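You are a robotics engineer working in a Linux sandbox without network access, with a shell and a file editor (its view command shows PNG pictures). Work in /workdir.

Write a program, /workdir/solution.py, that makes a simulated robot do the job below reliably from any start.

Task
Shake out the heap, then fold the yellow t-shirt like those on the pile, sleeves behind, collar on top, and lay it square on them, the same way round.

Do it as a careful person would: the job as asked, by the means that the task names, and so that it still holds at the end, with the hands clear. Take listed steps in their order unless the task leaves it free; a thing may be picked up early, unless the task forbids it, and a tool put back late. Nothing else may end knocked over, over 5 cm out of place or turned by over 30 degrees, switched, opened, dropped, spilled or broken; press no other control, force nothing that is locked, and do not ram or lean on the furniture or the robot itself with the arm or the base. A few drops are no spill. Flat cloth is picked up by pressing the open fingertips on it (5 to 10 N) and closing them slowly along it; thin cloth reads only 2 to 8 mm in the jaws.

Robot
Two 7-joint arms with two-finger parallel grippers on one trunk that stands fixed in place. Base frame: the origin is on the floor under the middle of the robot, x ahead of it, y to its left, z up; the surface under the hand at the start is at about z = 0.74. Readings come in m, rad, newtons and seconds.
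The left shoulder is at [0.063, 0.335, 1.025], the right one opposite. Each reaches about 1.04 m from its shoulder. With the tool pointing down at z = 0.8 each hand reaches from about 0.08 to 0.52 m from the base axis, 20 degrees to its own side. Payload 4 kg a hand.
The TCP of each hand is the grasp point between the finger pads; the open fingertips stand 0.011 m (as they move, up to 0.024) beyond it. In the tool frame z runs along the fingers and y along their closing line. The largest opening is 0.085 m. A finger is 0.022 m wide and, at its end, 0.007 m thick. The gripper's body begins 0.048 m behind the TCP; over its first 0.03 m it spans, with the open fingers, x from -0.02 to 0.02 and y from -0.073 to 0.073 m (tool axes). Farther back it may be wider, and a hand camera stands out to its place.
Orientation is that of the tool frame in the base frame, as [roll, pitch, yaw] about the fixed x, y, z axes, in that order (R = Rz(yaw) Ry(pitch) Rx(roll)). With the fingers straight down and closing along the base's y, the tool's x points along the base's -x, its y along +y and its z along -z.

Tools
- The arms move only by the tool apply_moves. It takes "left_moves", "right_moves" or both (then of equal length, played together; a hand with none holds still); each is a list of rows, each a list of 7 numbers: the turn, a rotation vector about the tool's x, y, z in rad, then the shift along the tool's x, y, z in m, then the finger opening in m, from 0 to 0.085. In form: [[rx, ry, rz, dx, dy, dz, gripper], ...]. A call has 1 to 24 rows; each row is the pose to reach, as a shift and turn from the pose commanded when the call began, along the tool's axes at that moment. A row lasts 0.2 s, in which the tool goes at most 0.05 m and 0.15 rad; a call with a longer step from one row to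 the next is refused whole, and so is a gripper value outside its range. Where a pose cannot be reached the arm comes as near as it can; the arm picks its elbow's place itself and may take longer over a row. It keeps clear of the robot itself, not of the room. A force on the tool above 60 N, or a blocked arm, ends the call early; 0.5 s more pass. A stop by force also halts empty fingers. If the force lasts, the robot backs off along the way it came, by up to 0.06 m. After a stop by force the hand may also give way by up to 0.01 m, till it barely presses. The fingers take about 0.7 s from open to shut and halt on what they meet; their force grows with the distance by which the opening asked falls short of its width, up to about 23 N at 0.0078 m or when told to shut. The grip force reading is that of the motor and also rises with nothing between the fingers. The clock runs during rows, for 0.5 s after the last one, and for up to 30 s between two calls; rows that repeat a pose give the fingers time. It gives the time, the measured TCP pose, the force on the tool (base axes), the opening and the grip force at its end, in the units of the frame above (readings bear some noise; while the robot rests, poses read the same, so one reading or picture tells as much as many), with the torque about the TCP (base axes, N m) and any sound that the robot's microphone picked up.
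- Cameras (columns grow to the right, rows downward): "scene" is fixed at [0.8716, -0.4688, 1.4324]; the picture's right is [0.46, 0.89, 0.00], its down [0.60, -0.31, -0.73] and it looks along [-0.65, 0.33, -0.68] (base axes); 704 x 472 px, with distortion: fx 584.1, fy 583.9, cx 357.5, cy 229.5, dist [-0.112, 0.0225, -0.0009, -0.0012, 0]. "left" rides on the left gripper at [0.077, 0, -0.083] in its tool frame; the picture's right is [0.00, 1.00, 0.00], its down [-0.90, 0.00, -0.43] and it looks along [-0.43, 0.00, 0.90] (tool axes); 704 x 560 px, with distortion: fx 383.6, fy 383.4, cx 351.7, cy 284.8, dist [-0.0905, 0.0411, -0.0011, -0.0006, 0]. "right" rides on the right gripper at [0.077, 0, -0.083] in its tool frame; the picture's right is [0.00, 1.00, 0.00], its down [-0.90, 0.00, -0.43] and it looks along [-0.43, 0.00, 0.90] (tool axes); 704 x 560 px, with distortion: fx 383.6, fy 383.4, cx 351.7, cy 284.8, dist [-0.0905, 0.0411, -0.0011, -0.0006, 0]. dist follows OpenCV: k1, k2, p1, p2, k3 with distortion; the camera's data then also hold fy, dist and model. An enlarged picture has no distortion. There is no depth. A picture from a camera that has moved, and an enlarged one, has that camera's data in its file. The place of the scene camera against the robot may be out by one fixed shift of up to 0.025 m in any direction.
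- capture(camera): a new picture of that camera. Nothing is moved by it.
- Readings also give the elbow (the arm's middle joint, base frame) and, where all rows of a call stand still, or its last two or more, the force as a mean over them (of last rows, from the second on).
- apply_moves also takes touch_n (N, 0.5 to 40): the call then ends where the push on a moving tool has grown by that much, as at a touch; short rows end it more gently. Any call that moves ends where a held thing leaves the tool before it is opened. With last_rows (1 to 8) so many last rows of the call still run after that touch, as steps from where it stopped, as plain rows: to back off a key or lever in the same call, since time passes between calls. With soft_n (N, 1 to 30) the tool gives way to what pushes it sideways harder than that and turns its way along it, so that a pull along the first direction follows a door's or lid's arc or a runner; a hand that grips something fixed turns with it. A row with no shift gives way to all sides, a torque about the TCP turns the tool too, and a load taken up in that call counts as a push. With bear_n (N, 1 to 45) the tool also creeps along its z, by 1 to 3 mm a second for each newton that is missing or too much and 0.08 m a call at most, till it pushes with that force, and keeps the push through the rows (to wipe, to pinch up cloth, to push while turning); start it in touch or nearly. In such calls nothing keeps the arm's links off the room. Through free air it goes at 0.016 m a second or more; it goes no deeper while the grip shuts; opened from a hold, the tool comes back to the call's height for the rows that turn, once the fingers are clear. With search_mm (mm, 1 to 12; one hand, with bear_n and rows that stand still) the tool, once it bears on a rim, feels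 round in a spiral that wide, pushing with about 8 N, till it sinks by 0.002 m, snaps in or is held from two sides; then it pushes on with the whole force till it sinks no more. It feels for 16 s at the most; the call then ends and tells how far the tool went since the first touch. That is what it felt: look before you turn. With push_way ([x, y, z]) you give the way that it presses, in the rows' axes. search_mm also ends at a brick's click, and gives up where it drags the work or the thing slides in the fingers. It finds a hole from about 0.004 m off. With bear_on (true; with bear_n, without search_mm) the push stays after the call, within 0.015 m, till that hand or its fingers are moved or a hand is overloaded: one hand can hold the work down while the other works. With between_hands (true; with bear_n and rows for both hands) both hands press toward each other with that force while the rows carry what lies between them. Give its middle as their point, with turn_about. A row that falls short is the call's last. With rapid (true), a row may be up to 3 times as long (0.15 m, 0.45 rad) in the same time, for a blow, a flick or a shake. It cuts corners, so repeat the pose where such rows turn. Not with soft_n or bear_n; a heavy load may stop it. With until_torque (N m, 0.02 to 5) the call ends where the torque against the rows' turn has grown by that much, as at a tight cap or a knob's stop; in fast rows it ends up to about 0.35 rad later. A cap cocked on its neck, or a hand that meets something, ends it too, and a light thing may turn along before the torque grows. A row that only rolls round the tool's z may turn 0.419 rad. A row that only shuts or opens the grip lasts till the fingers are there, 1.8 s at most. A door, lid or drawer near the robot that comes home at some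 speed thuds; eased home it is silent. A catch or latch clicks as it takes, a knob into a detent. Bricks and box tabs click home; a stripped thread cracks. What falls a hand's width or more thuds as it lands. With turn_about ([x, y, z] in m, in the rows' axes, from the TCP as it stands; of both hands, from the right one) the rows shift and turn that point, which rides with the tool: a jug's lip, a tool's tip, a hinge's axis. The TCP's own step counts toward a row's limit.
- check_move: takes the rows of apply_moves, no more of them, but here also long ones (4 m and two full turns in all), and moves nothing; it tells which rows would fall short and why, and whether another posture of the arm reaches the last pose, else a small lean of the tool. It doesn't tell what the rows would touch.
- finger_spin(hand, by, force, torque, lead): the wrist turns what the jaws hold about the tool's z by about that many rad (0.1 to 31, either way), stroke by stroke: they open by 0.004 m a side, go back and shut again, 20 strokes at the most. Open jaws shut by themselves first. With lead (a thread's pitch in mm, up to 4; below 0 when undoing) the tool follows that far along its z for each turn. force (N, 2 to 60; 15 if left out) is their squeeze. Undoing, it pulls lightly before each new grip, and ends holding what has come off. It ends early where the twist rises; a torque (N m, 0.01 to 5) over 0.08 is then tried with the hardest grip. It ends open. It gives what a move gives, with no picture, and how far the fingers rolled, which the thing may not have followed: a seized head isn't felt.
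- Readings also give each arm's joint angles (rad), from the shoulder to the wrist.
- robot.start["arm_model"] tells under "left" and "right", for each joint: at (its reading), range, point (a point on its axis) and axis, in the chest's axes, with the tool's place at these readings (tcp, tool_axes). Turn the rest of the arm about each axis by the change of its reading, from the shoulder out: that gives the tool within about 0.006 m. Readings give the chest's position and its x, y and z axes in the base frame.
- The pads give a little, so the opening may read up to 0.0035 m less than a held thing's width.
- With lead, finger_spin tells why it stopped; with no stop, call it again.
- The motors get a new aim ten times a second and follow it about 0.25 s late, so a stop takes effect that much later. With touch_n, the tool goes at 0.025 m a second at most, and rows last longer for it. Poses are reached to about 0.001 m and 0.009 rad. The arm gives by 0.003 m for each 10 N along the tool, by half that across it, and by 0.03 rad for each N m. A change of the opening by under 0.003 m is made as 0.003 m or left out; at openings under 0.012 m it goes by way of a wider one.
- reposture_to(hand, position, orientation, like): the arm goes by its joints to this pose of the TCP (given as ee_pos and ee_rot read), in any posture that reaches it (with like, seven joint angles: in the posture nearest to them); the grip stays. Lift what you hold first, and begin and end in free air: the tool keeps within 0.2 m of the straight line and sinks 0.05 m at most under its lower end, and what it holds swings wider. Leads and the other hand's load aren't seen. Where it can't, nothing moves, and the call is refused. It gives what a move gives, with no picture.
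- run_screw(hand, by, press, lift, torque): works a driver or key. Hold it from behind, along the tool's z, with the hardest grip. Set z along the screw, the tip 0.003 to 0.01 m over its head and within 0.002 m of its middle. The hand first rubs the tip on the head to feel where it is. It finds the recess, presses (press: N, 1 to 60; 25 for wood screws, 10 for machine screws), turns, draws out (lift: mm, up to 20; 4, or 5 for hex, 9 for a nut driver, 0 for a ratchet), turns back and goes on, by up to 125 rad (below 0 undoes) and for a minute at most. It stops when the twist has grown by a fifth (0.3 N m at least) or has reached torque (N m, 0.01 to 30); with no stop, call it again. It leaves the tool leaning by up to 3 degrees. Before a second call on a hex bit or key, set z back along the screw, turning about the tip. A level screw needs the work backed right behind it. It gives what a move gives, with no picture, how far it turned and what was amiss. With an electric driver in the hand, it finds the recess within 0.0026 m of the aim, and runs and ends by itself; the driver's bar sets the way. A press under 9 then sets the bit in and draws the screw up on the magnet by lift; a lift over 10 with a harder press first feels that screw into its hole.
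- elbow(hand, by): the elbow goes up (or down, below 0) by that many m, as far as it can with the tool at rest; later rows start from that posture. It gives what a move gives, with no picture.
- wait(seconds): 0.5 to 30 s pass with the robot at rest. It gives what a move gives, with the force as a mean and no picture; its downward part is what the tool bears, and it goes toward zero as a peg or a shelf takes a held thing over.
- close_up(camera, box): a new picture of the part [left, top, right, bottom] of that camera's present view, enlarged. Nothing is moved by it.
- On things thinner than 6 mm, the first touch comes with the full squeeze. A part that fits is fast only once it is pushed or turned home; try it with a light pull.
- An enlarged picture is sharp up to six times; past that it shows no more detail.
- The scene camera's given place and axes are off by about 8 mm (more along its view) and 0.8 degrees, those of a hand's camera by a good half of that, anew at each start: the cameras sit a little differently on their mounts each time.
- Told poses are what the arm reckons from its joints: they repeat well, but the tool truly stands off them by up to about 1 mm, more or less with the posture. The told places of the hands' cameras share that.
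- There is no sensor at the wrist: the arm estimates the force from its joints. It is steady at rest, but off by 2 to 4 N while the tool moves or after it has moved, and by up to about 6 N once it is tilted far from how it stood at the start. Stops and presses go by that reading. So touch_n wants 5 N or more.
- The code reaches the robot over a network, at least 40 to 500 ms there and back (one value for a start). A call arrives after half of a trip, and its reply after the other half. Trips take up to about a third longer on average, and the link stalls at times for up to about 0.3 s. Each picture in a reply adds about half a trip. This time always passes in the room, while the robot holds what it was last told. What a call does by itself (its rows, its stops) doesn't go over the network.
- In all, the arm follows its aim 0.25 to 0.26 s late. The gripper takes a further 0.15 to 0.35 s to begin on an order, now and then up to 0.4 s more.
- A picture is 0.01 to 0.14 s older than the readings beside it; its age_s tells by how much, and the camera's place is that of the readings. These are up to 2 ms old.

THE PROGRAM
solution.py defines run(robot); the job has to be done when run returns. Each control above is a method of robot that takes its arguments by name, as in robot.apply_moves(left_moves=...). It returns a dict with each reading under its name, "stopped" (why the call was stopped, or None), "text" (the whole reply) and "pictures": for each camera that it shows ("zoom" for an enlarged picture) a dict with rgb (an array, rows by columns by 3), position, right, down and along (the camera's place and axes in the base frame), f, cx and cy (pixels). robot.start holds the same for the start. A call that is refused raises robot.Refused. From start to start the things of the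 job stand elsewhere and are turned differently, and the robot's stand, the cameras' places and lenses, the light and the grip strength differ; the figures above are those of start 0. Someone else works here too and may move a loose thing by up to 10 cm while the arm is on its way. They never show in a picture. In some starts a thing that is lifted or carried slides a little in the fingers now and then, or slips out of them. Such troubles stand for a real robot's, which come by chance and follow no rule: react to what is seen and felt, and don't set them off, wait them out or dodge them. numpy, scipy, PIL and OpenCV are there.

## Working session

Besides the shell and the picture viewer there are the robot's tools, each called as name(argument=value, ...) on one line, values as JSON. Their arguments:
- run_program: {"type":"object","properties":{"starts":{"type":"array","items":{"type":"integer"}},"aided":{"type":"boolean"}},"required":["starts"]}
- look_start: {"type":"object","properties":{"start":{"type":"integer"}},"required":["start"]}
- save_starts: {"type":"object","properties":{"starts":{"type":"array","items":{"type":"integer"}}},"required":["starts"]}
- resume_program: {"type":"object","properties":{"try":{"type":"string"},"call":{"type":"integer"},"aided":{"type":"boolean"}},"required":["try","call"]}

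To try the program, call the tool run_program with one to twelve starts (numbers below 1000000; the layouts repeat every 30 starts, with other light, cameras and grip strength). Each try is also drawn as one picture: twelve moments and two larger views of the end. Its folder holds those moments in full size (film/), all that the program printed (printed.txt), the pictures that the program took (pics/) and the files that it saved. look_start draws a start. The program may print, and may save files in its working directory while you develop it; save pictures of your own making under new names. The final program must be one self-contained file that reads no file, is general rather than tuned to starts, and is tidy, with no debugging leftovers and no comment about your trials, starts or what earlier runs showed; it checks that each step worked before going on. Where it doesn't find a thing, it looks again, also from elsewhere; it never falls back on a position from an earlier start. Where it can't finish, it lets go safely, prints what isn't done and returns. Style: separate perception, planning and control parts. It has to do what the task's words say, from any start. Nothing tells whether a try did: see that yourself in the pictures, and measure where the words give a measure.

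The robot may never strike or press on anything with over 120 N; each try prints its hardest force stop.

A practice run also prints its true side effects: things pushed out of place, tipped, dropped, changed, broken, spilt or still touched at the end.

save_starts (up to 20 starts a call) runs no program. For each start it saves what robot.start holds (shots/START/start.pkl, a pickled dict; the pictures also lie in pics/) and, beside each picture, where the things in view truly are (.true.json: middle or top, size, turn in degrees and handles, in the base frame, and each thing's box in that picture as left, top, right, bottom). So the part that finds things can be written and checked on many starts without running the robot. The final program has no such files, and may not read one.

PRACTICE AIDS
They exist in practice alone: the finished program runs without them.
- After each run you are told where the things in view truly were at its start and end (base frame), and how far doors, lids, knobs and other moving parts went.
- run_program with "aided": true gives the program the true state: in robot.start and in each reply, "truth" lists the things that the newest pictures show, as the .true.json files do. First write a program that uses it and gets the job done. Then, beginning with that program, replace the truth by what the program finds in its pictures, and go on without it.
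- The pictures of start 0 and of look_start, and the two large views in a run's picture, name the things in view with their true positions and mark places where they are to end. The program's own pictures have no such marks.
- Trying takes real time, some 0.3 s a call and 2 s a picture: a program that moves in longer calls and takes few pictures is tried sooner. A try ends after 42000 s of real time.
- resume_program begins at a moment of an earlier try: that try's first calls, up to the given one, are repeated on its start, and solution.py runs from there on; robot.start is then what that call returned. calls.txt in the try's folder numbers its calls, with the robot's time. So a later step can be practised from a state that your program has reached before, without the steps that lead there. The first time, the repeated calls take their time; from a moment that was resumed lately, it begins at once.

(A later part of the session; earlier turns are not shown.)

```bash
cd /workdir && cat src/50_motion.py src/55_hands.py
```

```text
# ---------------------------------------------------------------- control


class Arms:
    """Moves the hands through absolute poses. A state is a pose followed by the finger opening."""

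    def __init__(self, robot):
        self.robot = robot
        self.reading = robot.start
        self.state = {}
        for hand in HANDS:
            outward = angle_of(self.position(hand) - SHOULDER[hand])
            heading = outward - SIDE[hand] * self.reading[hand + "_joint angles"][6]
            self.state[hand] = np.r_[self.measured(hand, heading), min(self.opening(hand), OPEN)]

    def position(self, hand):
        return np.array(self.reading[hand + "_ee_pos"], float)

    def rotation(self, hand):
        return Rotation.from_euler("xyz", self.reading[hand + "_ee_rot"]).as_matrix()

    def opening(self, hand):
        return self.reading[hand + "_gripper_width"]

    def tension(self):
        """How hard something pulls the hands towards each other."""
        between = unit(self.position("right") - self.position("left"))
        return min(between @ self.reading["left_ft_force"], -between @ self.reading["right_ft_force"])

    def measured(self, hand, near_heading):
        axes = self.rotation(hand)
        lean = unit(axes[:2, 2]) * np.arccos(np.clip(-axes[2, 2], -1, 1))
        heading = angle_of(Rotation.from_rotvec([-lean[1], lean[0], 0]).apply(axes[:, 0]))
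        return pose(self.position(hand), near_heading + wrap(heading - near_heading), lean)

    def rows(self, legs, step, turn):
        """Cuts legs into rows of states. A leg maps hands to poses and may give grip, rows and step."""
        now = {hand: self.state[hand] for hand in HANDS if any(hand in leg for leg in legs)}
        rows = []
        for leg in legs:
            goal = {hand: np.r_[leg.get(hand, state)[:6], leg.get("grip", state[6])] for hand, state in now.items()}
            count = leg.get("rows", 1)
            for hand in now:
                samples = Rotation.from_matrix(tool_axes(np.linspace(now[hand], goal[hand], 9)))
                swing = 8 * (samples[:-1].inv() * samples[1:]).magnitude().max()
                shift = dist(goal[hand][:3], now[hand][:3])
                count = max(count, int(np.ceil(max(shift / leg.get("step", step), swing / turn))))
            rows += [{hand: now[hand] + (goal[hand] - now[hand]) * (k + 1) / count for hand in now}
                     for k in range(count)]
            now = goal
        return rows

    def move(self, *legs, **options):
        """Plays the legs; returns whether they ran to their end."""
        rows = self.rows(legs, *((0.11, 0.36) if options.get("rapid") else (0.044, 0.13)))
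        for first in range(0, len(rows), 24):
            part = rows[first:first + 24]
            moves = {}
            for hand in part[0]:
                origin, axes = self.state[hand][:3], tool_axes(self.state[hand])
                states = np.array([row[hand] for row in part])
                turns = Rotation.from_matrix(axes.T @ tool_axes(states)).as_rotvec()
                moves[hand + "_moves"] = np.column_stack(
                    [turns, (states[:, :3] - origin) @ axes, np.clip(states[:, 6], 0, OPEN)]).tolist()
            self.reading = self.robot.apply_moves(**moves, **options)
            self.state.update(part[-1])
            if self.reading["stopped"] or any(dist(self.position(h), aim[:3]) > 0.012 for h, aim in part[-1].items()):
                for hand, aim in part[-1].items():
                    self.state[hand] = np.r_[self.measured(hand, aim[5]), aim[6]]
                return False
        return True

    def travel(self, poses):
        """Takes empty hands through free air to their poses, one after the other, and leaves their elbows up."""
        waiting = {hand: q for hand, q in poses.items() if dist(q, self.state[hand][:6]) > 0.02}
        for hand in 2 * list(waiting):
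            if hand in waiting and self.reposture(hand, waiting[hand]):
                del waiting[hand]
        return not waiting or self.move(waiting)

    def reposture(self, hand, q):
        try:
            self.reading = self.robot.reposture_to(
                hand=hand, position=q[:3].tolist(), like=ArmShape(hand, q[None]).joints[0].tolist(),
                orientation=Rotation.from_matrix(tool_axes(q)).as_euler("xyz").tolist())
        except self.robot.Refused:
            return False
        self.state[hand] = np.r_[self.measured(hand, q[5]), self.state[hand][6]]
        return not self.reading["stopped"]


class Hands:
    """Feels surfaces, and pinches the cloth, follows a plan with it and lets go."""

    EMPTY = 0.0012
    PRESS = 0.0015

    def __init__(self, arms):
        self.arms = arms
        self.misses = 0

    def feel(self, xy, highest):
        """Height of the surface at a spot; None if the fingers meet nothing."""
        q = pose([*xy, highest + fingertip_reach(0)], 0)
        self.arms.travel({"right": q + 0.08 * UP})
        self.arms.move({"right": q, "grip": 0, "rows": 5})
        touched = not self.arms.move({"right": q - 0.07 * UP, "step": 0.004}, touch_n=8)
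        z = self.arms.position("right")[2] - fingertip_reach(0)
        self.arms.move({"right": q + 0.08 * UP})
        return z if touched else None

    def holding(self, hands):
        return all(self.arms.opening(hand) > self.EMPTY for hand in hands)

    def perform(self, move, plan, table):
        """Makes a move; returns whether the shirt stayed in the fingers all the way."""
        poses = plan.poses
        stops = list(range(len(poses["right"])))
        lifted = self.pinch(plan, table) and self.follow(poses, stops[1:move.top + 1], move.pace)
        if lifted and move.shake:
            lifted = self.shake(poses, move.shake)
        carried = lifted and self.follow(poses, stops[move.top + 1:], move.pace)
        if not carried:
            reached = self.nearest(poses, stops)
            self.follow(poses, stops[reached + 1:] if lifted else stops[:reached][::-1], move.pace, watch=False)
        self.misses = 0 if lifted else self.misses + 1
        self.release(poses, plan.onward if lifted else np.zeros(2))
        return carried

    def pinch(self, plan, table):
        grips = {hand: track.grip for hand, track in plan.tracks.items()}
        axes = {hand: tool_axes(q[0]) for hand, q in plan.poses.items()}
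        gap = max(grip.gap / dist(axes[hand][:2, 1], 0) for hand, grip in grips.items())
        press = self.PRESS + 0.0008 * min(self.misses, 2)
        level = {hand: table.z + table.level_under(grip.fingertips) + grip.height - press for hand, grip in grips.items()}

        def placed(hand, share, height=0.0):
            """The pose whose lower fingertip is on the surface when this share of the gap is open."""
            x, y, z = axes[hand].T
            inward = y[:2] * np.sign(y[:2] @ way(grips[hand].inward))
            lift = 0.011 * abs(x[2]) + (share * gap / 2 + 0.007) * abs(y[2])
            tips = np.r_[grips[hand].held - inward * gap * (1 + share) / 4, level[hand] + lift + height]
            return np.r_[tips - fingertip_reach(share * gap) * z, plan.poses[hand][0, 3:]]

        def all_placed(*where):
            return {hand: placed(hand, *where) for hand in sorted(grips, reverse=True)}

        if not (self.arms.travel(all_placed(1, 0.09)) and self.arms.move({**all_placed(1, 0.05), "grip": gap, "rows": 3})):
            return False
        for hand in grips:
            if not self.arms.move({hand: placed(hand, 1), "step": 0.005}, touch_n=15):
                level[hand] += max(0, self.arms.position(hand)[2] - placed(hand, 1)[2] - 0.002)
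        closing = [{**all_placed(min(share + 0.15, 0.9)), "grip": share * gap} for share in (0.8, 0.6, 0.4, 0)]
        return self.arms.move(*closing, {**all_placed(0.1), "rows": 2}) and self.holding(grips)

    def nearest(self, poses, stops):
        return min(stops, key=lambda k: sum(dist(q[k, :3], self.arms.position(hand)) for hand, q in poses.items()))

    def follow(self, poses, stops, pace, watch=True):
        """Goes through the stops, giving slack where the cloth is taut and passing over what is out of reach."""
        while stops and not self.arms.move(*[{**{h: q[k] for h, q in poses.items()}, "step": pace} for k in stops]):
            if watch and not self.holding(poses):
                break
            if len(poses) == 2 and self.arms.tension() > 8:
                slack = 0.02 * unit(poses["right"][:, :2] - poses["left"][:, :2])
                poses["left"][:, :2] += slack
                poses["right"][:, :2] -= slack
            stops = stops[max(1, stops.index(self.nearest(poses, stops))):]
        return self.holding(poses)

    def shake(self, hands, depth):
        top = {hand: self.arms.state[hand][:6] for hand in hands}
        dip = {hand: q - depth * UP for hand, q in top.items()}
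        self.arms.move(dip, top, dip, top, top, rapid=True)
        return self.holding(hands)

    def release(self, hands, onward):
        """Opens a little and draws the fingers off the cloth, along themselves and onward."""
        opening = 0.028
        opened = {}
        for hand in hands:
            q = self.arms.state[hand][:6]
            opened[hand] = q + (opening / 2 - 0.003) * abs(tool_axes(q)[2, 1]) * UP

        def away(back, up):
            return {hand: drawn_back(q, back, up) + np.r_[0.4 * back * onward, 0, 0, 0, 0] for hand, q in opened.items()}

        if not self.arms.move({**opened, "grip": opening}, {"rows": 2}, {**away(0.03, 0), "rows": 2}, away(0.05, 0.04)):
            for hand, q in opened.items():
                homeward = np.r_[0.04 * unit(SHOULDER[hand][:2] - q[:2]), 0.09, 0, 0, 0]
                self.arms.move({hand: self.arms.state[hand], "grip": opening, "rows": 2}, {hand: q + homeward})


class Eyes:
    """Takes the right hand's camera to where it sees a thing, with the left hand out of the way."""

    PARKED = pose([0.48, 0.30, 0.98], rad(-20))
    OVERLOOKS = [pose([0.45, -0.13, 1.30], 0, (rad(19), 0)), pose([0.48, -0.50, 1.28], 0, (rad(13), 0)),
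                 pose([0.48, -0.30, 1.28], 0, (rad(13), 0)), pose([0.62, -0.25, 1.26], 0, (rad(25), 0))]
    CALIBRATION = [pose([0.48, -0.30, 1.05], rad(-140)), pose([0.50, -0.42, 1.12], rad(-60), (rad(6), 0)),
                   pose([0.47, -0.30, 1.20], 0, (rad(17), 0)), pose([0.52, -0.20, 1.03], rad(100))]
    BETWEEN_FINGERS = [130, 10, 574, 363]

    def __init__(self, robot, arms):
        self.robot, self.arms = robot, arms
        self.mount = np.zeros(7)

    def stand(self, q):
        self.arms.travel({"left": self.PARKED, "right": q})
        self.arms.move({"right": q, "grip": OPEN})

    def calibrate(self):
        pictures = []
        for q in self.CALIBRATION:
            self.stand(q)
            pictures.append(self.robot.capture(camera="right")["pictures"]["right"])
        self.mount = fit_mount(pictures)
        LOG("mount", self.mount)

    def view(self, q, z):
        self.stand(q)
        picture = self.robot.close_up(camera="right", box=self.BETWEEN_FINGERS)["pictures"]["zoom"]
        return TopView(Camera(picture, self.mount), z)

    def find(self, finder, z, near=None):
        """Looks from one place after another until a view shows the thing whole; else what was seen of it."""
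        close = [] if near is None else [pose([near[0] - 0.02, near[1], 1.08], 0, (rad(8), 0))]
        part = None
        for q in close + self.OVERLOOKS:
            view = self.view(q, z)
            thing = finder(view)
            if thing and view.shows_whole(thing.outline):
                return thing
            part = part or thing
        return part
```

```bash
cd /workdir && cat src/60_job.py dev/spy.py dev/mk.sh dev/starts.py
```

```text
class Setback(Exception):
    """A step did not work; the text tells which."""


class Job:
    """The steps of the job. Each one looks at what the step before it has left."""

    ROUGH_TABLE_Z = 0.74

    def __init__(self, robot):
        arms = Arms(robot)
        self.eyes, self.hands = Eyes(robot, arms), Hands(arms)
        self.table = self.seen = None
        self.chance = np.random.default_rng(0)

    def survey(self):
        """Finds the table and the pile, and feels how high they are."""
        self.eyes.calibrate()
        pile = self.eyes.find(find_pile, self.ROUGH_TABLE_Z + 0.03)
        if pile is None:
            raise Setback("the pile is not in sight")
        overlook = self.eyes.OVERLOOKS[0]
        view = self.eyes.view(overlook, self.ROUGH_TABLE_Z)
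        corner = find_table_corner(view, overlook[:2] + [0.05, 0.03])
        z = self.hands.feel(find_bare_spot(view, corner), self.ROUGH_TABLE_Z + 0.03)
        top = self.hands.feel(pile.origin, self.ROUGH_TABLE_Z + 0.08)
        if z is None or top is None:
            raise Setback("the table or the pile could not be felt")
        self.table = Table(z, corner, pile, top - z)
        LOG("table", z, corner, top, pile.origin, pile.size)

    def look_at_pile(self):
        """Brings the pile's place up to date, unless something hides a part of it."""
        known = self.table.pile
        pile = self.eyes.find(find_pile, self.table.z + self.table.pile_height - 0.004, known.origin)
        if pile and np.abs(pile.size - known.size).max() < 0.015:
            self.table.pile = pile
        LOG("pile", pile and (pile.origin.round(4), np.degrees(pile.angle).round(1), pile.size.round(4)), pile is self.table.pile)

    def shirt(self, height=0.004, near=None):
        """The shirt as it lies since it was last handled."""
        self.seen = self.seen or self.eyes.find(lambda view: find_cloth(view, self.table.pile), self.table.z + height, near)
        if self.seen is None:
            raise Setback("the shirt is not in sight")
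        return self.seen

    def handle(self, moves):
        """Makes the first of the moves that the hands can make; returns whether they kept hold."""
        for move in moves:
            plan = move.plan(self.table)
            if plan:
                self.seen = None
                return self.hands.perform(move, plan, self.table)
        raise Setback("the hands can't get at the shirt as it lies")

    def shake_out(self, afresh):
        """Shakes the shirt by one tip, then by two, then by the shoulders, until its hem lies straight."""
        if find_hem(self.shirt()):
            return
        away_from = self.chance.choice(self.shirt().outline) if afresh else self.shirt().middle
        shakes = 0
        for _ in range(5):
            if self.handle(trails(self.shirt(), away_from, self.table)):
                shakes += 1
                away_from = trail_line(self.table)[1]
            if shakes == 3 or shakes == 2 and dist(*self.shirt().spans[0]) > 0.47:
                break
        for spreads in (tip_spreads, shoulder_spreads, shoulder_spreads):
            if not any(self.handle(spreads(self.shirt(), self.table)) for _ in range(2)):
                break
            if find_hem(self.shirt()):
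                return
            if self.shirt().area < 0.07:
                break
        raise Setback("the shirt is not shaken out")

    def lay_flat(self):
        """Lays the shirt by its hem until it lies flat and face down at the folding place."""
        self.look_at_pile()
        for attempt in range(5):
            hem = find_hem(self.shirt())
            if hem is None:
                break
            self.handle(hem_lays(hem, self.shirt().shows_print, self.table, shake=0.06 if attempt else 0))
            if not self.shirt().shows_print and self.frame(Pattern()):
                return
        raise Setback("the shirt does not lie flat and face down")

    def frame(self, pattern):
        """The shirt's frame, if it has this outline and lies the way round that folding needs."""
        frame, misfit = pattern.fit(self.shirt().outline, FOLDING_ANGLE)
        LOG("frame", frame.origin, np.degrees(frame.angle), misfit)
        return frame if misfit < TUNE["misfit"] and abs(wrap(frame.angle - FOLDING_ANGLE)) < rad(20) else None

    def fold(self):
        """Folds both sides over the back, then the collar's half over the hem's."""
        pile = self.table.pile
        folded = Pattern.folded_side(side_crease(pile))
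        for pattern, move in ((Pattern(), partial(side_fold, side=1)), (Pattern(folded), partial(side_fold, side=-1)),
                              (Pattern(folded, folded), cross_fold)):
            for _ in range(3):
                frame = self.frame(pattern)
                if frame is None:
                    raise Setback("a fold did not come out straight")
                if self.handle([move(self.shirt(), frame, pile)]):
                    break
            else:
                raise Setback("the cloth keeps slipping out of the fingers")
        return frame

    def stack(self, frame):
        """Carries the folded shirt on to the pile."""
        for _ in range(3):
            self.look_at_pile()
            shirt = self.shirt(0.012, frame.to_table([0, self.table.pile.length / 2]))
            box = Box(shirt.outline, edge_angle(shirt.outline, frame.angle + np.pi))
            LOG("bundle", box.origin, np.degrees(box.angle), box.size, shirt.area / box.size.prod(), shirt.shows_print)
            if not is_folded(shirt, box, self.table.pile):
                raise Setback("the shirt is not folded like those on the pile")
            if self.handle([carry(box, self.table)]):
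                break
        else:
            raise Setback("the folded shirt keeps slipping out of the fingers")
        if not lies_square(self.shirt(self.table.pile_height + 0.012, self.table.pile.origin), self.table.pile):
            raise Setback("the shirt does not lie square on the pile")

    def attempt(self, afresh):
        if self.table is None:
            self.survey()
        self.shake_out(afresh)
        self.lay_flat()
        self.stack(self.fold())


def run(robot):
    job = Job(robot)
    for attempt in range(TUNE["attempts"]):
        try:
            job.attempt(afresh=attempt > 0)
        except Setback as setback:
            trouble = setback
            LOG("SETBACK", setback)
            print(f"Setback: {setback}.")
        else:
            print("The shirt lies folded on the pile.")
            return
    print(f"Not done: {trouble}.")


import pickle as _pk, time as _tm, sys as _sys


def LOG(*a):
    with open("log.txt", "a") as f:
        print(*[np.round(x, 4).tolist() if isinstance(x, (np.ndarray, float, np.floating)) else x for x in a], file=f)


def _swivel(h, r):
    out = unit(r[h + "_ee_pos"] - HAND_LENGTH * Rotation.from_euler("xyz", r[h + "_ee_rot"]).as_matrix()[:, 2] - SHOULDER[h])
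    up = unit([0, 0, 1] - out * out[2])
    e = r[h + "_elbow"] - SHOULDER[h]
    return np.degrees(np.arctan2(e @ np.cross(up, out), e @ up)) * SIDE[h]


class Spy:
    def __init__(self, robot):
        self._r, self.start, self.Refused = robot, robot.start, robot.Refused
        self.tr, self.n, self.t0, self.last = None, 0, _tm.time(), robot.start

    def shirt(self):
        for t in self.last.get("truth") or []:
            if "yellow" in t["name"]:
                return t

    def __getattr__(self, name):
        fn = getattr(self._r, name)

        def call(**kw):
            r = fn(**kw)
            self.n += 1
            fr = _sys._getframe(1)
            who = fr.f_back.f_code.co_name
            if name in ("capture", "close_up"):
                g = fr
                while g.f_back and g.f_back.f_code.co_name not in ("attempt", "run"):
                    g = g.f_back
                who = "calib" if fr.f_code.co_name == "calibrate" else g.f_code.co_name
            head = f"#{self.n} {name} {who} t={r.get('t')} real={_tm.time() - self.t0:.0f}"
            if name in ("capture", "close_up"):
                pic = r["pictures"]["zoom" if name == "close_up" else kw["camera"]]
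                meta = {k: v for k, v in pic.items() if k != "rgb"}
                _pk.dump({"pic": meta, "png": cv2.imencode(".png", pic["rgb"])[1], "truth": r.get("truth")}, open(f"s{self.n:03d}_{kw['camera']}_{who}.pkl", "wb"))
                if r.get("truth"):
                    self.last = dict(self.last, truth=r["truth"])
                tr = [v for k, v in (self.shirt() or {}).items() if k in ("own_corners", "neck", "lies_open", "top_z")]
                LOG(head, tr if tr != self.tr else "")
                self.tr = tr
            elif "left_ee_pos" in r:
                self.last = r
                hs = [h for h in HANDS if h + "_moves" in kw or kw.get("hand") == h]
                part = fr.f_locals.get("part")
                txt = [f"{h[0]}{np.round(r[h + '_ee_pos'], 3).tolist()} F{r[h + '_ft_force'][2]} w{r[h + '_gripper_width']} sw{_swivel(h, r):.0f}" + (f" SHORT {dist(part[-1][h][:3], r[h + '_ee_pos']):.3f} {r[h + '_joint angles']}" if part and dist(part[-1][h][:3], r[h + '_ee_pos']) > 0.007 else "") for h in hs]
                extra = [l for l in r["text"].split("\n") if l and not l.startswith(("stopped", "left_", "right_", "chest", "t:", "left joints", "right joints"))]
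                LOG(head, f"rows={len(part) if part else ''}", *txt, (r["stopped"] or "")[:110], *extra)
            return r
        return call


_run = run


def run(robot):
    _run(Spy(robot))
cd /workdir; cat src/*.py "$@" dev/spy.py > solution.py; python3 -m py_compile solution.py

STARTS = [0.8716, 0.7892, 0.8185, 0.8762, 0.7131, 0.7985, 0.9906, 0.8846, 0.7242, 0.8527, 0.7023, 1.0153]
```

```bash
cd /workdir && cat dev/seq.py dev/fin.py dev/lib.py; cat /tmp/p.py; cat dev/fake.py
```

```text
import sys; sys.path.insert(0,'/workdir/dev')
from lib import *
# seq.py RUN starts cols width [filter-regex]
ims=[];names=[];cols=int(sys.argv[3])
for k in sys.argv[2].split(','):
    for f in sorted(glob.glob(f'/workdir/runs/{sys.argv[1]}_start{k}/s*.pkl')):
        if re.search('calib|survey',f) or len(sys.argv)>5 and not re.search(sys.argv[5],f): continue
        d=pickle.load(open(f,'rb'))
        if d['pic']['position'][2]<1.3 or d['pic']['position'][1]<-.2: continue
        ims.append(marked(f,x1=.85)); names.append(nm(f)[4:]+' '+f.split('right_')[1][:5])
    while len(ims)%cols and len(sys.argv)<7: ims.append(np.zeros((10,12,3),np.uint8)); names.append('')
mont(ims,cols,int(sys.argv[4]),names=names)
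import sys; sys.path.insert(0,'/workdir/dev')
from lib import *
import ast
def mount(r): return np.array(ast.literal_eval([l for l in open(r+'/log.txt') if l.startswith('mount')][-1][6:]))
def o(f,z,M):
    d=loadp(f); cam=Camera(d['pic'],M); v=TopView(cam,z); ol=v.largest(v.yellow())
    p=next((t for t in d.get('truth') or [] if 'blue' in t['name']),None)
    if z>.77:
        l=[l for l in open(os.path.dirname(f)+'/log.txt') if l.startswith('pile') and 'True' in l][-1]; n=[float(x) for x in re.findall(r'-?\d+\.\d*',l.replace('float64',''))]; F=Frame(n[:2],rad(n[2]))
    else: F=Box(ol,edge_angle(ol,rad(90)))
    G=F.to_table(np.dstack(np.meshgrid(np.arange(-.14,.14,.0005),np.arange(.15,-.15,-.0005))))
    im=cv2.remap(cam.rgb,cam.project(np.dstack([G,np.full(G.shape[:2],z)])).astype(np.float32),None,cv2.INTER_LINEAR)[...,::-1].copy()
    cv2.rectangle(im,(280-189,300-229),(280+189,300+229),(0,0,255),2)
    return im
def strip(f,M):
    d=loadp(f); cam=Camera(d['pic'],M); v=TopView(cam,.748); ol=v.largest(v.yellow()); F=Box(ol,edge_angle(ol,rad(-90)))
    G=F.to_table(np.dstack(np.meshgrid(np.arange(-.224,.224,.0008),np.arange(.24,-.24,-.0008))))
    return cv2.remap(cam.rgb,cam.project(np.dstack([G,np.full(G.shape[:2],.748)])).astype(np.float32),None,cv2.INTER_LINEAR)[...,::-1].copy()
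if __name__=='__main__':
    ims=[];names=[]
    for r in runs(sys.argv[1]):
        log=open(r+'/log.txt').read().split('\n'); top=float(re.findall(r'\] (0\.\d+)',[l for l in log if l.startswith('table')][-1])[0])
        last=lambda i:glob.glob(r+'/s%03d_*'%int([l for l in log[:i] if ' close_up ' in l][-1].split()[0][1:]))[0]
        for i,l in enumerate(log):
            if l.startswith('frame'): s=last(i)
            if l.startswith('bundle'): b=last(i); bl=l
            if l.startswith('FINAL'):
                M=mount(r); ims+=[strip(s,M),o(b,.752,M),o(last(i),top+.012,M)]; names+=[nm(s),nm(b),nm(last(i))]; print(nm(r),bl[bl.index(']')+1:],l)
    mont(ims,int(sys.argv[2]),int(sys.argv[3]),names=names)
import sys,glob,pickle,os,re
sys.path.insert(0,'/workdir/dev')
from mont import mont
for _f in sorted(glob.glob('/workdir/src/*.py')): exec(compile(open(_f).read(),_f,'exec'))
def loadp(f):
    d=pickle.load(open(f,'rb'))
    if 'png' in d: d['pic']['rgb']=cv2.imdecode(d['png'],1)
    d['shirt']=next((t for t in d.get('truth') or [] if 'yellow' in t['name']),None)
    return d
def runs(n): return sorted(glob.glob(f'/workdir/runs/{n}_*'),key=lambda s:int(re.findall(r'\d+',s)[-1]))
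def nm(f): return f.replace('/workdir/runs/','').replace('_start','/').split('_')[0]
def ortho(cam,z=.744,x0=.27,x1=.92,y0=-.45,y1=.2,res=.001):
    X,Y=np.meshgrid(np.arange(x0,x1,res),np.arange(y0,y1,res),indexing='ij')
    uv=cam.project(np.dstack([X,Y,np.full_like(X,z)])).astype(np.float32)
    return cv2.remap(cam.rgb,uv,None,cv2.INTER_LINEAR)[...,::-1].copy(),(lambda p:np.int32(np.round((np.asarray(p)[...,1::-1]-[y0,x0])/res)))
def marked(f,**k):
    d=loadp(f); o,px=ortho(Camera(d['pic']),**k)
    if d['shirt']:
        for p,c in zip(d['shirt']['own_corners']+[d['shirt']['neck']],[(0,0,255),(0,0,255),(255,0,0),(255,0,0),(0,160,0)]): cv2.circle(o,px(p),6,c,-1)
    return o
import sys,time; sys.path.insert(0,'/workdir/dev')
import lib
from lib import *
np.set_printoptions(linewidth=200,suppress=True,precision=3)
lib.LOG=lambda *a:print(*[np.round(x,3).tolist() if isinstance(x,(np.ndarray,float)) else x for x in a],end=' ')
def rect(w,l): return np.array([[u,v] for u in np.linspace(-w/2,w/2,90) for v in (-l/2,l/2)]+[[u,v] for v in np.linspace(-l/2,l/2,90) for u in (-w/2,w/2)])
def table(k):
    p=np.load('dev/piles.npy')[k]; return Table(.74,(.29,.146),Box(Frame(p[:2],p[2]).to_table(rect(.177,.215)),p[2]),.042)
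def cl(run,k,n): return find_cloth(TopView(Camera(loadp(glob.glob(f'runs/{run}_start{k}/s{n:03d}*')[0])['pic']),.744),table(k).pile)
def go(name,moves,T):
    print(name,end=' '); t=time.time()
    for m in moves:
        P=m.plan(T)
        if P: print(round(time.time()-t,1),*[(h[0],np.degrees(q[[0,m.top,-1],3:]).round().astype(int).tolist()) for h,q in P.poses.items()]); return P
    print('NONE')
if __name__=='__main__':
    for k,n in((3,12),(2,20),(9,20)): c=cl('005',k,n); go('trail',trails(c,[.39,.02],table(k)),table(k))
    for k,n in((2,28),(9,29),(16,29),(1,36)): c=cl('005',k,n); go('tips',tip_spreads(c,table(k)),table(k))
    for k,n in((2,37),(4,45),(5,45),(7,37),(9,39),(10,37),(16,39)):
        c=cl('005',k,n); P=go('should',shoulder_spreads(c,table(k)),table(k)); neck=loadp(glob.glob(f'runs/005_start{k}/s{n:03d}*')[0])['shirt']['neck'][:2]; print('    ',[dist(t.grip.held,neck).round(3) for t in P.tracks.values()])
    for k,n in((1,45),(7,46),(9,49)):
        c=cl('005',k,n); h=find_hem(c)
        for f in (0,1): go('hem',hem_lays(h,f,table(k),0),table(k))
    T=table(10); c=cl('008',10,18); h=find_hem(c)
    for f in (0,1): go('rehem',hem_lays(h,f,T,0),T)
    S=Pattern.folded_side(side_crease(T.pile))
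    for run,ns in (('008',(18,24,30)),('014',(5,14,23))):
        for n,pat,mv in zip(ns,(Pattern(),Pattern(S),Pattern(S,S)),(lambda *a:side_fold(*a,1),lambda *a:side_fold(*a,-1),cross_fold)):
            c=cl(run,10,n); F,m=pat.fit(c.outline,FOLDING_ANGLE); print(F.origin,np.degrees(F.angle).round(1),m.round(2),end=' '); go('fold',[mv(c,F,T.pile)],T)
    B=Box(Frame([.565,0],rad(88)).to_table(rect(.18,.22)),rad(88))
    for k in (10,1,3,7,8,9,17,19): go(f'carry{k}',[carry(B,table(k))],table(k))
"""Dry run: ideal kinematic robot, replays stored pictures; catches exceptions and refused rows."""
import sys,pickle,numpy as np,importlib.util,os,time,glob
sys.path.insert(0,'/workdir/dev')
from lib import loadp
from scipy.spatial.transform import Rotation as R
P=lambda r,n:loadp(glob.glob(f'/workdir/runs/{r}_start10/s{n:03d}*')[0])
class Fake:
    class Refused(Exception): pass
    def __init__(s):
        s.start=pickle.load(open('/workdir/shots/10/start.pkl','rb')); s.r=dict(s.start); s.r['text']=''
        s.seq=[P('005',n) for n in (12,20,28,37,46)]+[P('014',n) for n in (5,14,23,32,48)]; s.k=0; s.cal=[P('008',n) for n in (3,5,7,9)]
    def apply_moves(s,rapid=False,**kw):
        s.r=dict(s.r); s.r['stopped']=None
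        if sys._getframe(3).f_code.co_name=='release': s.k+=1
        for h in ('left','right'):
            if h+'_moves' not in kw: continue
            m=np.array(kw[h+'_moves']); assert 1<=len(m)<=24
            mm=np.vstack([np.zeros(7),m]); k=3 if rapid else 1
            assert np.linalg.norm(np.diff(mm[:,3:6],axis=0),axis=1).max()<=.05*k
            rr=R.from_rotvec(mm[:,:3]); assert (rr[:-1].inv()*rr[1:]).magnitude().max()<=.15*k
            R0=R.from_euler('xyz',s.r[h+'_ee_rot'])
            p=np.array(s.r[h+'_ee_pos'])+R0.apply(m[-1,3:6])
            if kw.get('touch_n')==8: p[2]=.764 if p[1]>-.42 else .806; s.r['stopped']='touch'
            s.r[h+'_ee_pos']=p.tolist(); s.r[h+'_ee_rot']=(R0*rr[-1]).as_euler('xyz').tolist(); s.r[h+'_gripper_width']=max(m[-1,6],.004)
        s.r['t']+=len(m)*.2+.7
        return s.r
    def reposture_to(s,hand,position,orientation,like):
        s.r=dict(s.r); s.r['stopped']=None; s.r[hand+'_ee_pos']=position; s.r[hand+'_ee_rot']=orientation; s.r['t']+=3; return s.r
    def pic(s,d): return {'pictures':{'right':d['pic'],'left':d['pic'],'zoom':d['pic']},'truth':d['truth']}
    def capture(s,camera): return s.pic(s.cal.pop() if s.cal else s.seq[0])
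    def close_up(s,camera,box): return s.pic(P('014',36) if s.r['right_ee_pos'][1]<-.4 and s.k<9 else s.seq[min(s.k,9)])
if __name__=='__main__':
    sp=importlib.util.spec_from_file_location('s','/workdir/solution.py'); m=importlib.util.module_from_spec(sp); sp.loader.exec_module(m)
    os.makedirs('/tmp/fake',exist_ok=True); os.chdir('/tmp/fake'); open('log.txt','w')
    m.run(Fake())
```

```bash
cd /workdir && python3 dev/seq.py 017 1,3,4,5,8,9,12,17 8 2000 2>&1 | tail -20
```

```text
(no output)
```

View /workdir/pics/m.png

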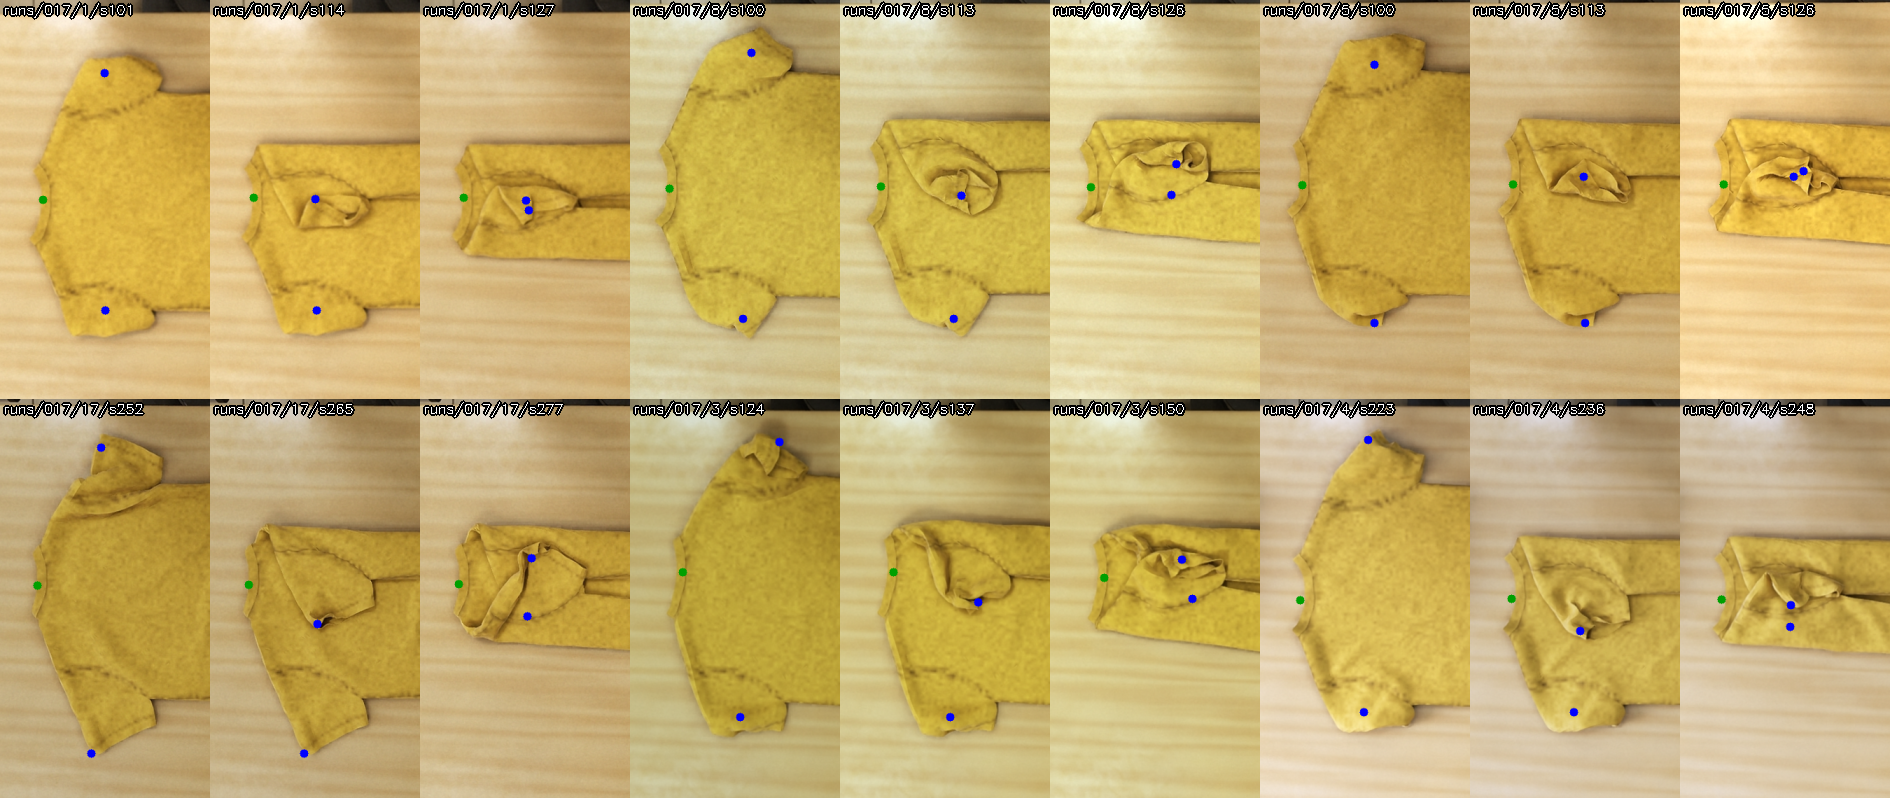

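```bash
cd /workdir; ls -la pics | head; cat dev/mont.py; ls runs/017_start1 | head -50; python3 dev/seq.py 017 1,3,4,5,8,9,12,17 8 2000; echo rc $?
```

```text
total 14656
drwxr-xr-x 2 agent agent    4096 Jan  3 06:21 .
drwxr-xr-x 9 agent agent    4096 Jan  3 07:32 ..
-rw-r--r-- 1 agent agent 3093354 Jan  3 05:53 all_left.png
-rw-r--r-- 1 agent agent 3035261 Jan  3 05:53 all_right.png
-rw-r--r-- 1 agent agent 3054992 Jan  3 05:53 all_scene.png
-rw-r--r-- 1 agent agent 1846512 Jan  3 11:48 m.png
-rw-r--r-- 1 agent agent 2834997 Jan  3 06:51 m2.png
-rw-r--r-- 1 agent agent 1120114 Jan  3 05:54 o.png
import sys,glob,pickle,cv2,numpy as np,os
def load(f):
    if f.endswith('.pkl'): return pickle.load(open(f,'rb'))['pic']['rgb'][...,::-1].copy()
    return cv2.imread(f)
def mont(ims,cols,w,out='/workdir/pics/m.png',names=None):
    o=[]
    for i,m in enumerate(ims):
        m=cv2.resize(m,(w,int(m.shape[0]*w/m.shape[1])),interpolation=cv2.INTER_AREA)
        if m.ndim==2: m=cv2.cvtColor(m,cv2.COLOR_GRAY2BGR)
        if names: cv2.putText(m,names[i],(3,14),0,.45,(0,0,0),3); cv2.putText(m,names[i],(3,14),0,.45,(255,255,255),1)
        o.append(m)
    while len(o)%cols: o.append(np.zeros((1,w,3),np.uint8))
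    rows=[]
    for r in range(0,len(o),cols):
        H=max(m.shape[0] for m in o[r:r+cols]); rows.append(np.hstack([np.pad(m,((0,H-m.shape[0]),(0,0),(0,0))) for m in o[r:r+cols]]))
    cv2.imwrite(out,np.vstack(rows))
if __name__=='__main__':
    fs=[f for p in sys.argv[4:] for f in sorted(glob.glob(p))]
    mont([load(f) for f in fs],int(sys.argv[2]),int(sys.argv[3]),'/workdir/pics/'+sys.argv[1]+'.png',[f.replace('runs/','').replace('_start','/').rsplit('.',1)[0] for f in fs])
calls.txt
film
film.png
log.txt
pics
printed.txt
s004_right_calib.pkl
s007_right_calib.pkl
s010_right_calib.pkl
s013_right_calib.pkl
s016_right_survey.pkl
s019_right_survey.pkl
s022_right_survey.pkl
s033_right_shake_out.pkl
s044_right_shake_out.pkl
s056_right_shake_out.pkl
s070_right_shake_out.pkl
s085_right_shake_out.pkl
s088_right_lay_flat.pkl
s101_right_lay_flat.pkl
s114_right_fold.pkl
s127_right_fold.pkl
s140_right_stack.pkl
s143_right_stack.pkl
s157_right_stack.pkl
solution.py
rc 137bash:  5809 Killed                     python3 dev/seq.py 017 1,3,4,5,8,9,12,17 8 2000
```

```bash
cd /workdir && python3 dev/seq.py 017 1,3,5,8,9,12 10 200; echo rc $?
```

```text
rc 0
```

View /workdir/pics/m.png

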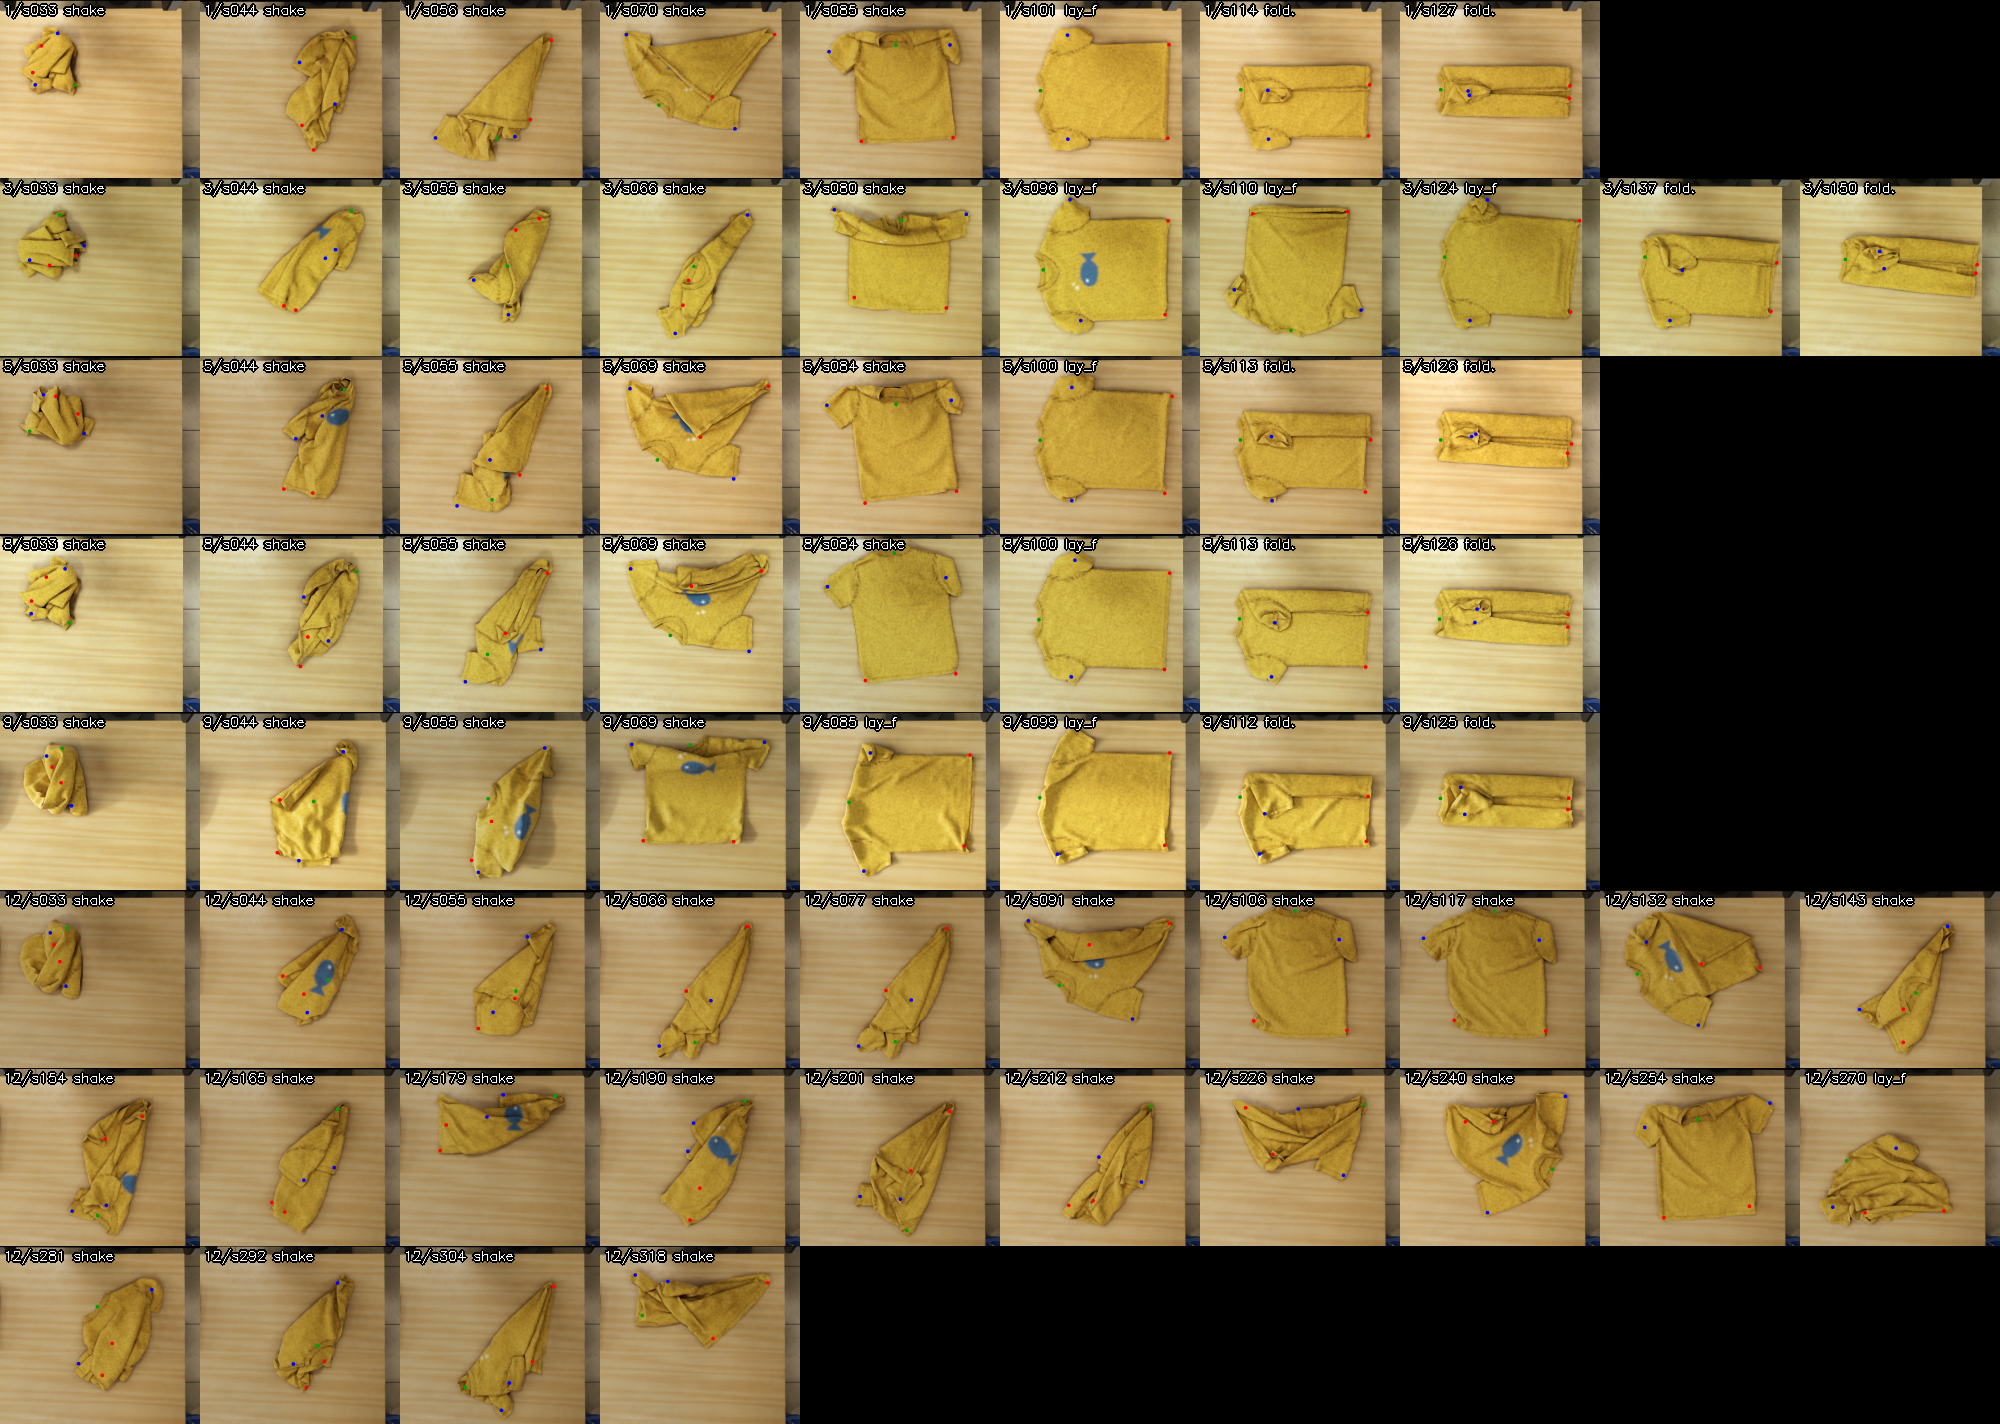

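```bash
cd /workdir && python3 dev/fin.py 017 6 330; grep -h "own_corners\|FINAL" runs/017_start1/log.txt | tail -2; tail -3 runs/017_start1/log.txt; cat runs/017_start1/printed.txt
```

```text
017/1  450.1918 [0.1713, 0.2234] 0.926 True FINAL [[0.0115, 0.0097], [0.0161, 0.0067]] [0.2024, 0.2294] 0.0
017/3  445.3152 [0.1754, 0.2267] 0.9384 True FINAL [[0.0211, 0.008], [0.0088, 0.0036]] [0.2102, 0.2307] 0.0
017/4  447.4942 [0.1689, 0.2247] 0.8992 True FINAL [[0.0217, -0.0004], [0.0063, 0.0066]] [0.206, 0.223] 0.0
017/5  448.3816 [0.1778, 0.2203] 0.927 True FINAL [[0.0246, 0.0141], [0.0084, 0.0056]] [0.2127, 0.2377] 0.0
017/8  445.3109 [0.1795, 0.2287] 0.9173 True FINAL [[0.0183, -0.0199], [0.0105, 0.0217]] [0.2101, 0.2213] 0.0
017/9  450.3092 [0.1897, 0.2267] 0.9319 True FINAL [[0.0226, -0.0136], [0.0213, 0.023]] [0.2227, 0.2271] 0.0
017/17  447.4967 [0.1871, 0.2274] 0.9081 True FINAL [[0.0251, -0.0101], [0.0188, 0.026]] [0.2227, 0.2331] 0.0
FINAL [[0.0115, 0.0097], [0.0161, 0.0067]] [0.2024, 0.2294] 0.0
#156 apply_moves stand t=491.1 real=2603 rows=1 r[0.483, -0.607, 1.079] F-0.5 w0.0851 sw1 
#157 close_up stack t=None real=2604 [0.819, [[0.571, -0.593, 0.788], [0.579, -0.653, 0.789], [0.518, -0.643, 0.793], [0.556, -0.631, 0.791]], 0.27, [0.609, -0.595, 0.783]]
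FINAL [[0.0115, 0.0097], [0.0161, 0.0067]] [0.2024, 0.2294] 0.0
The shirt lies folded on the pile.
```

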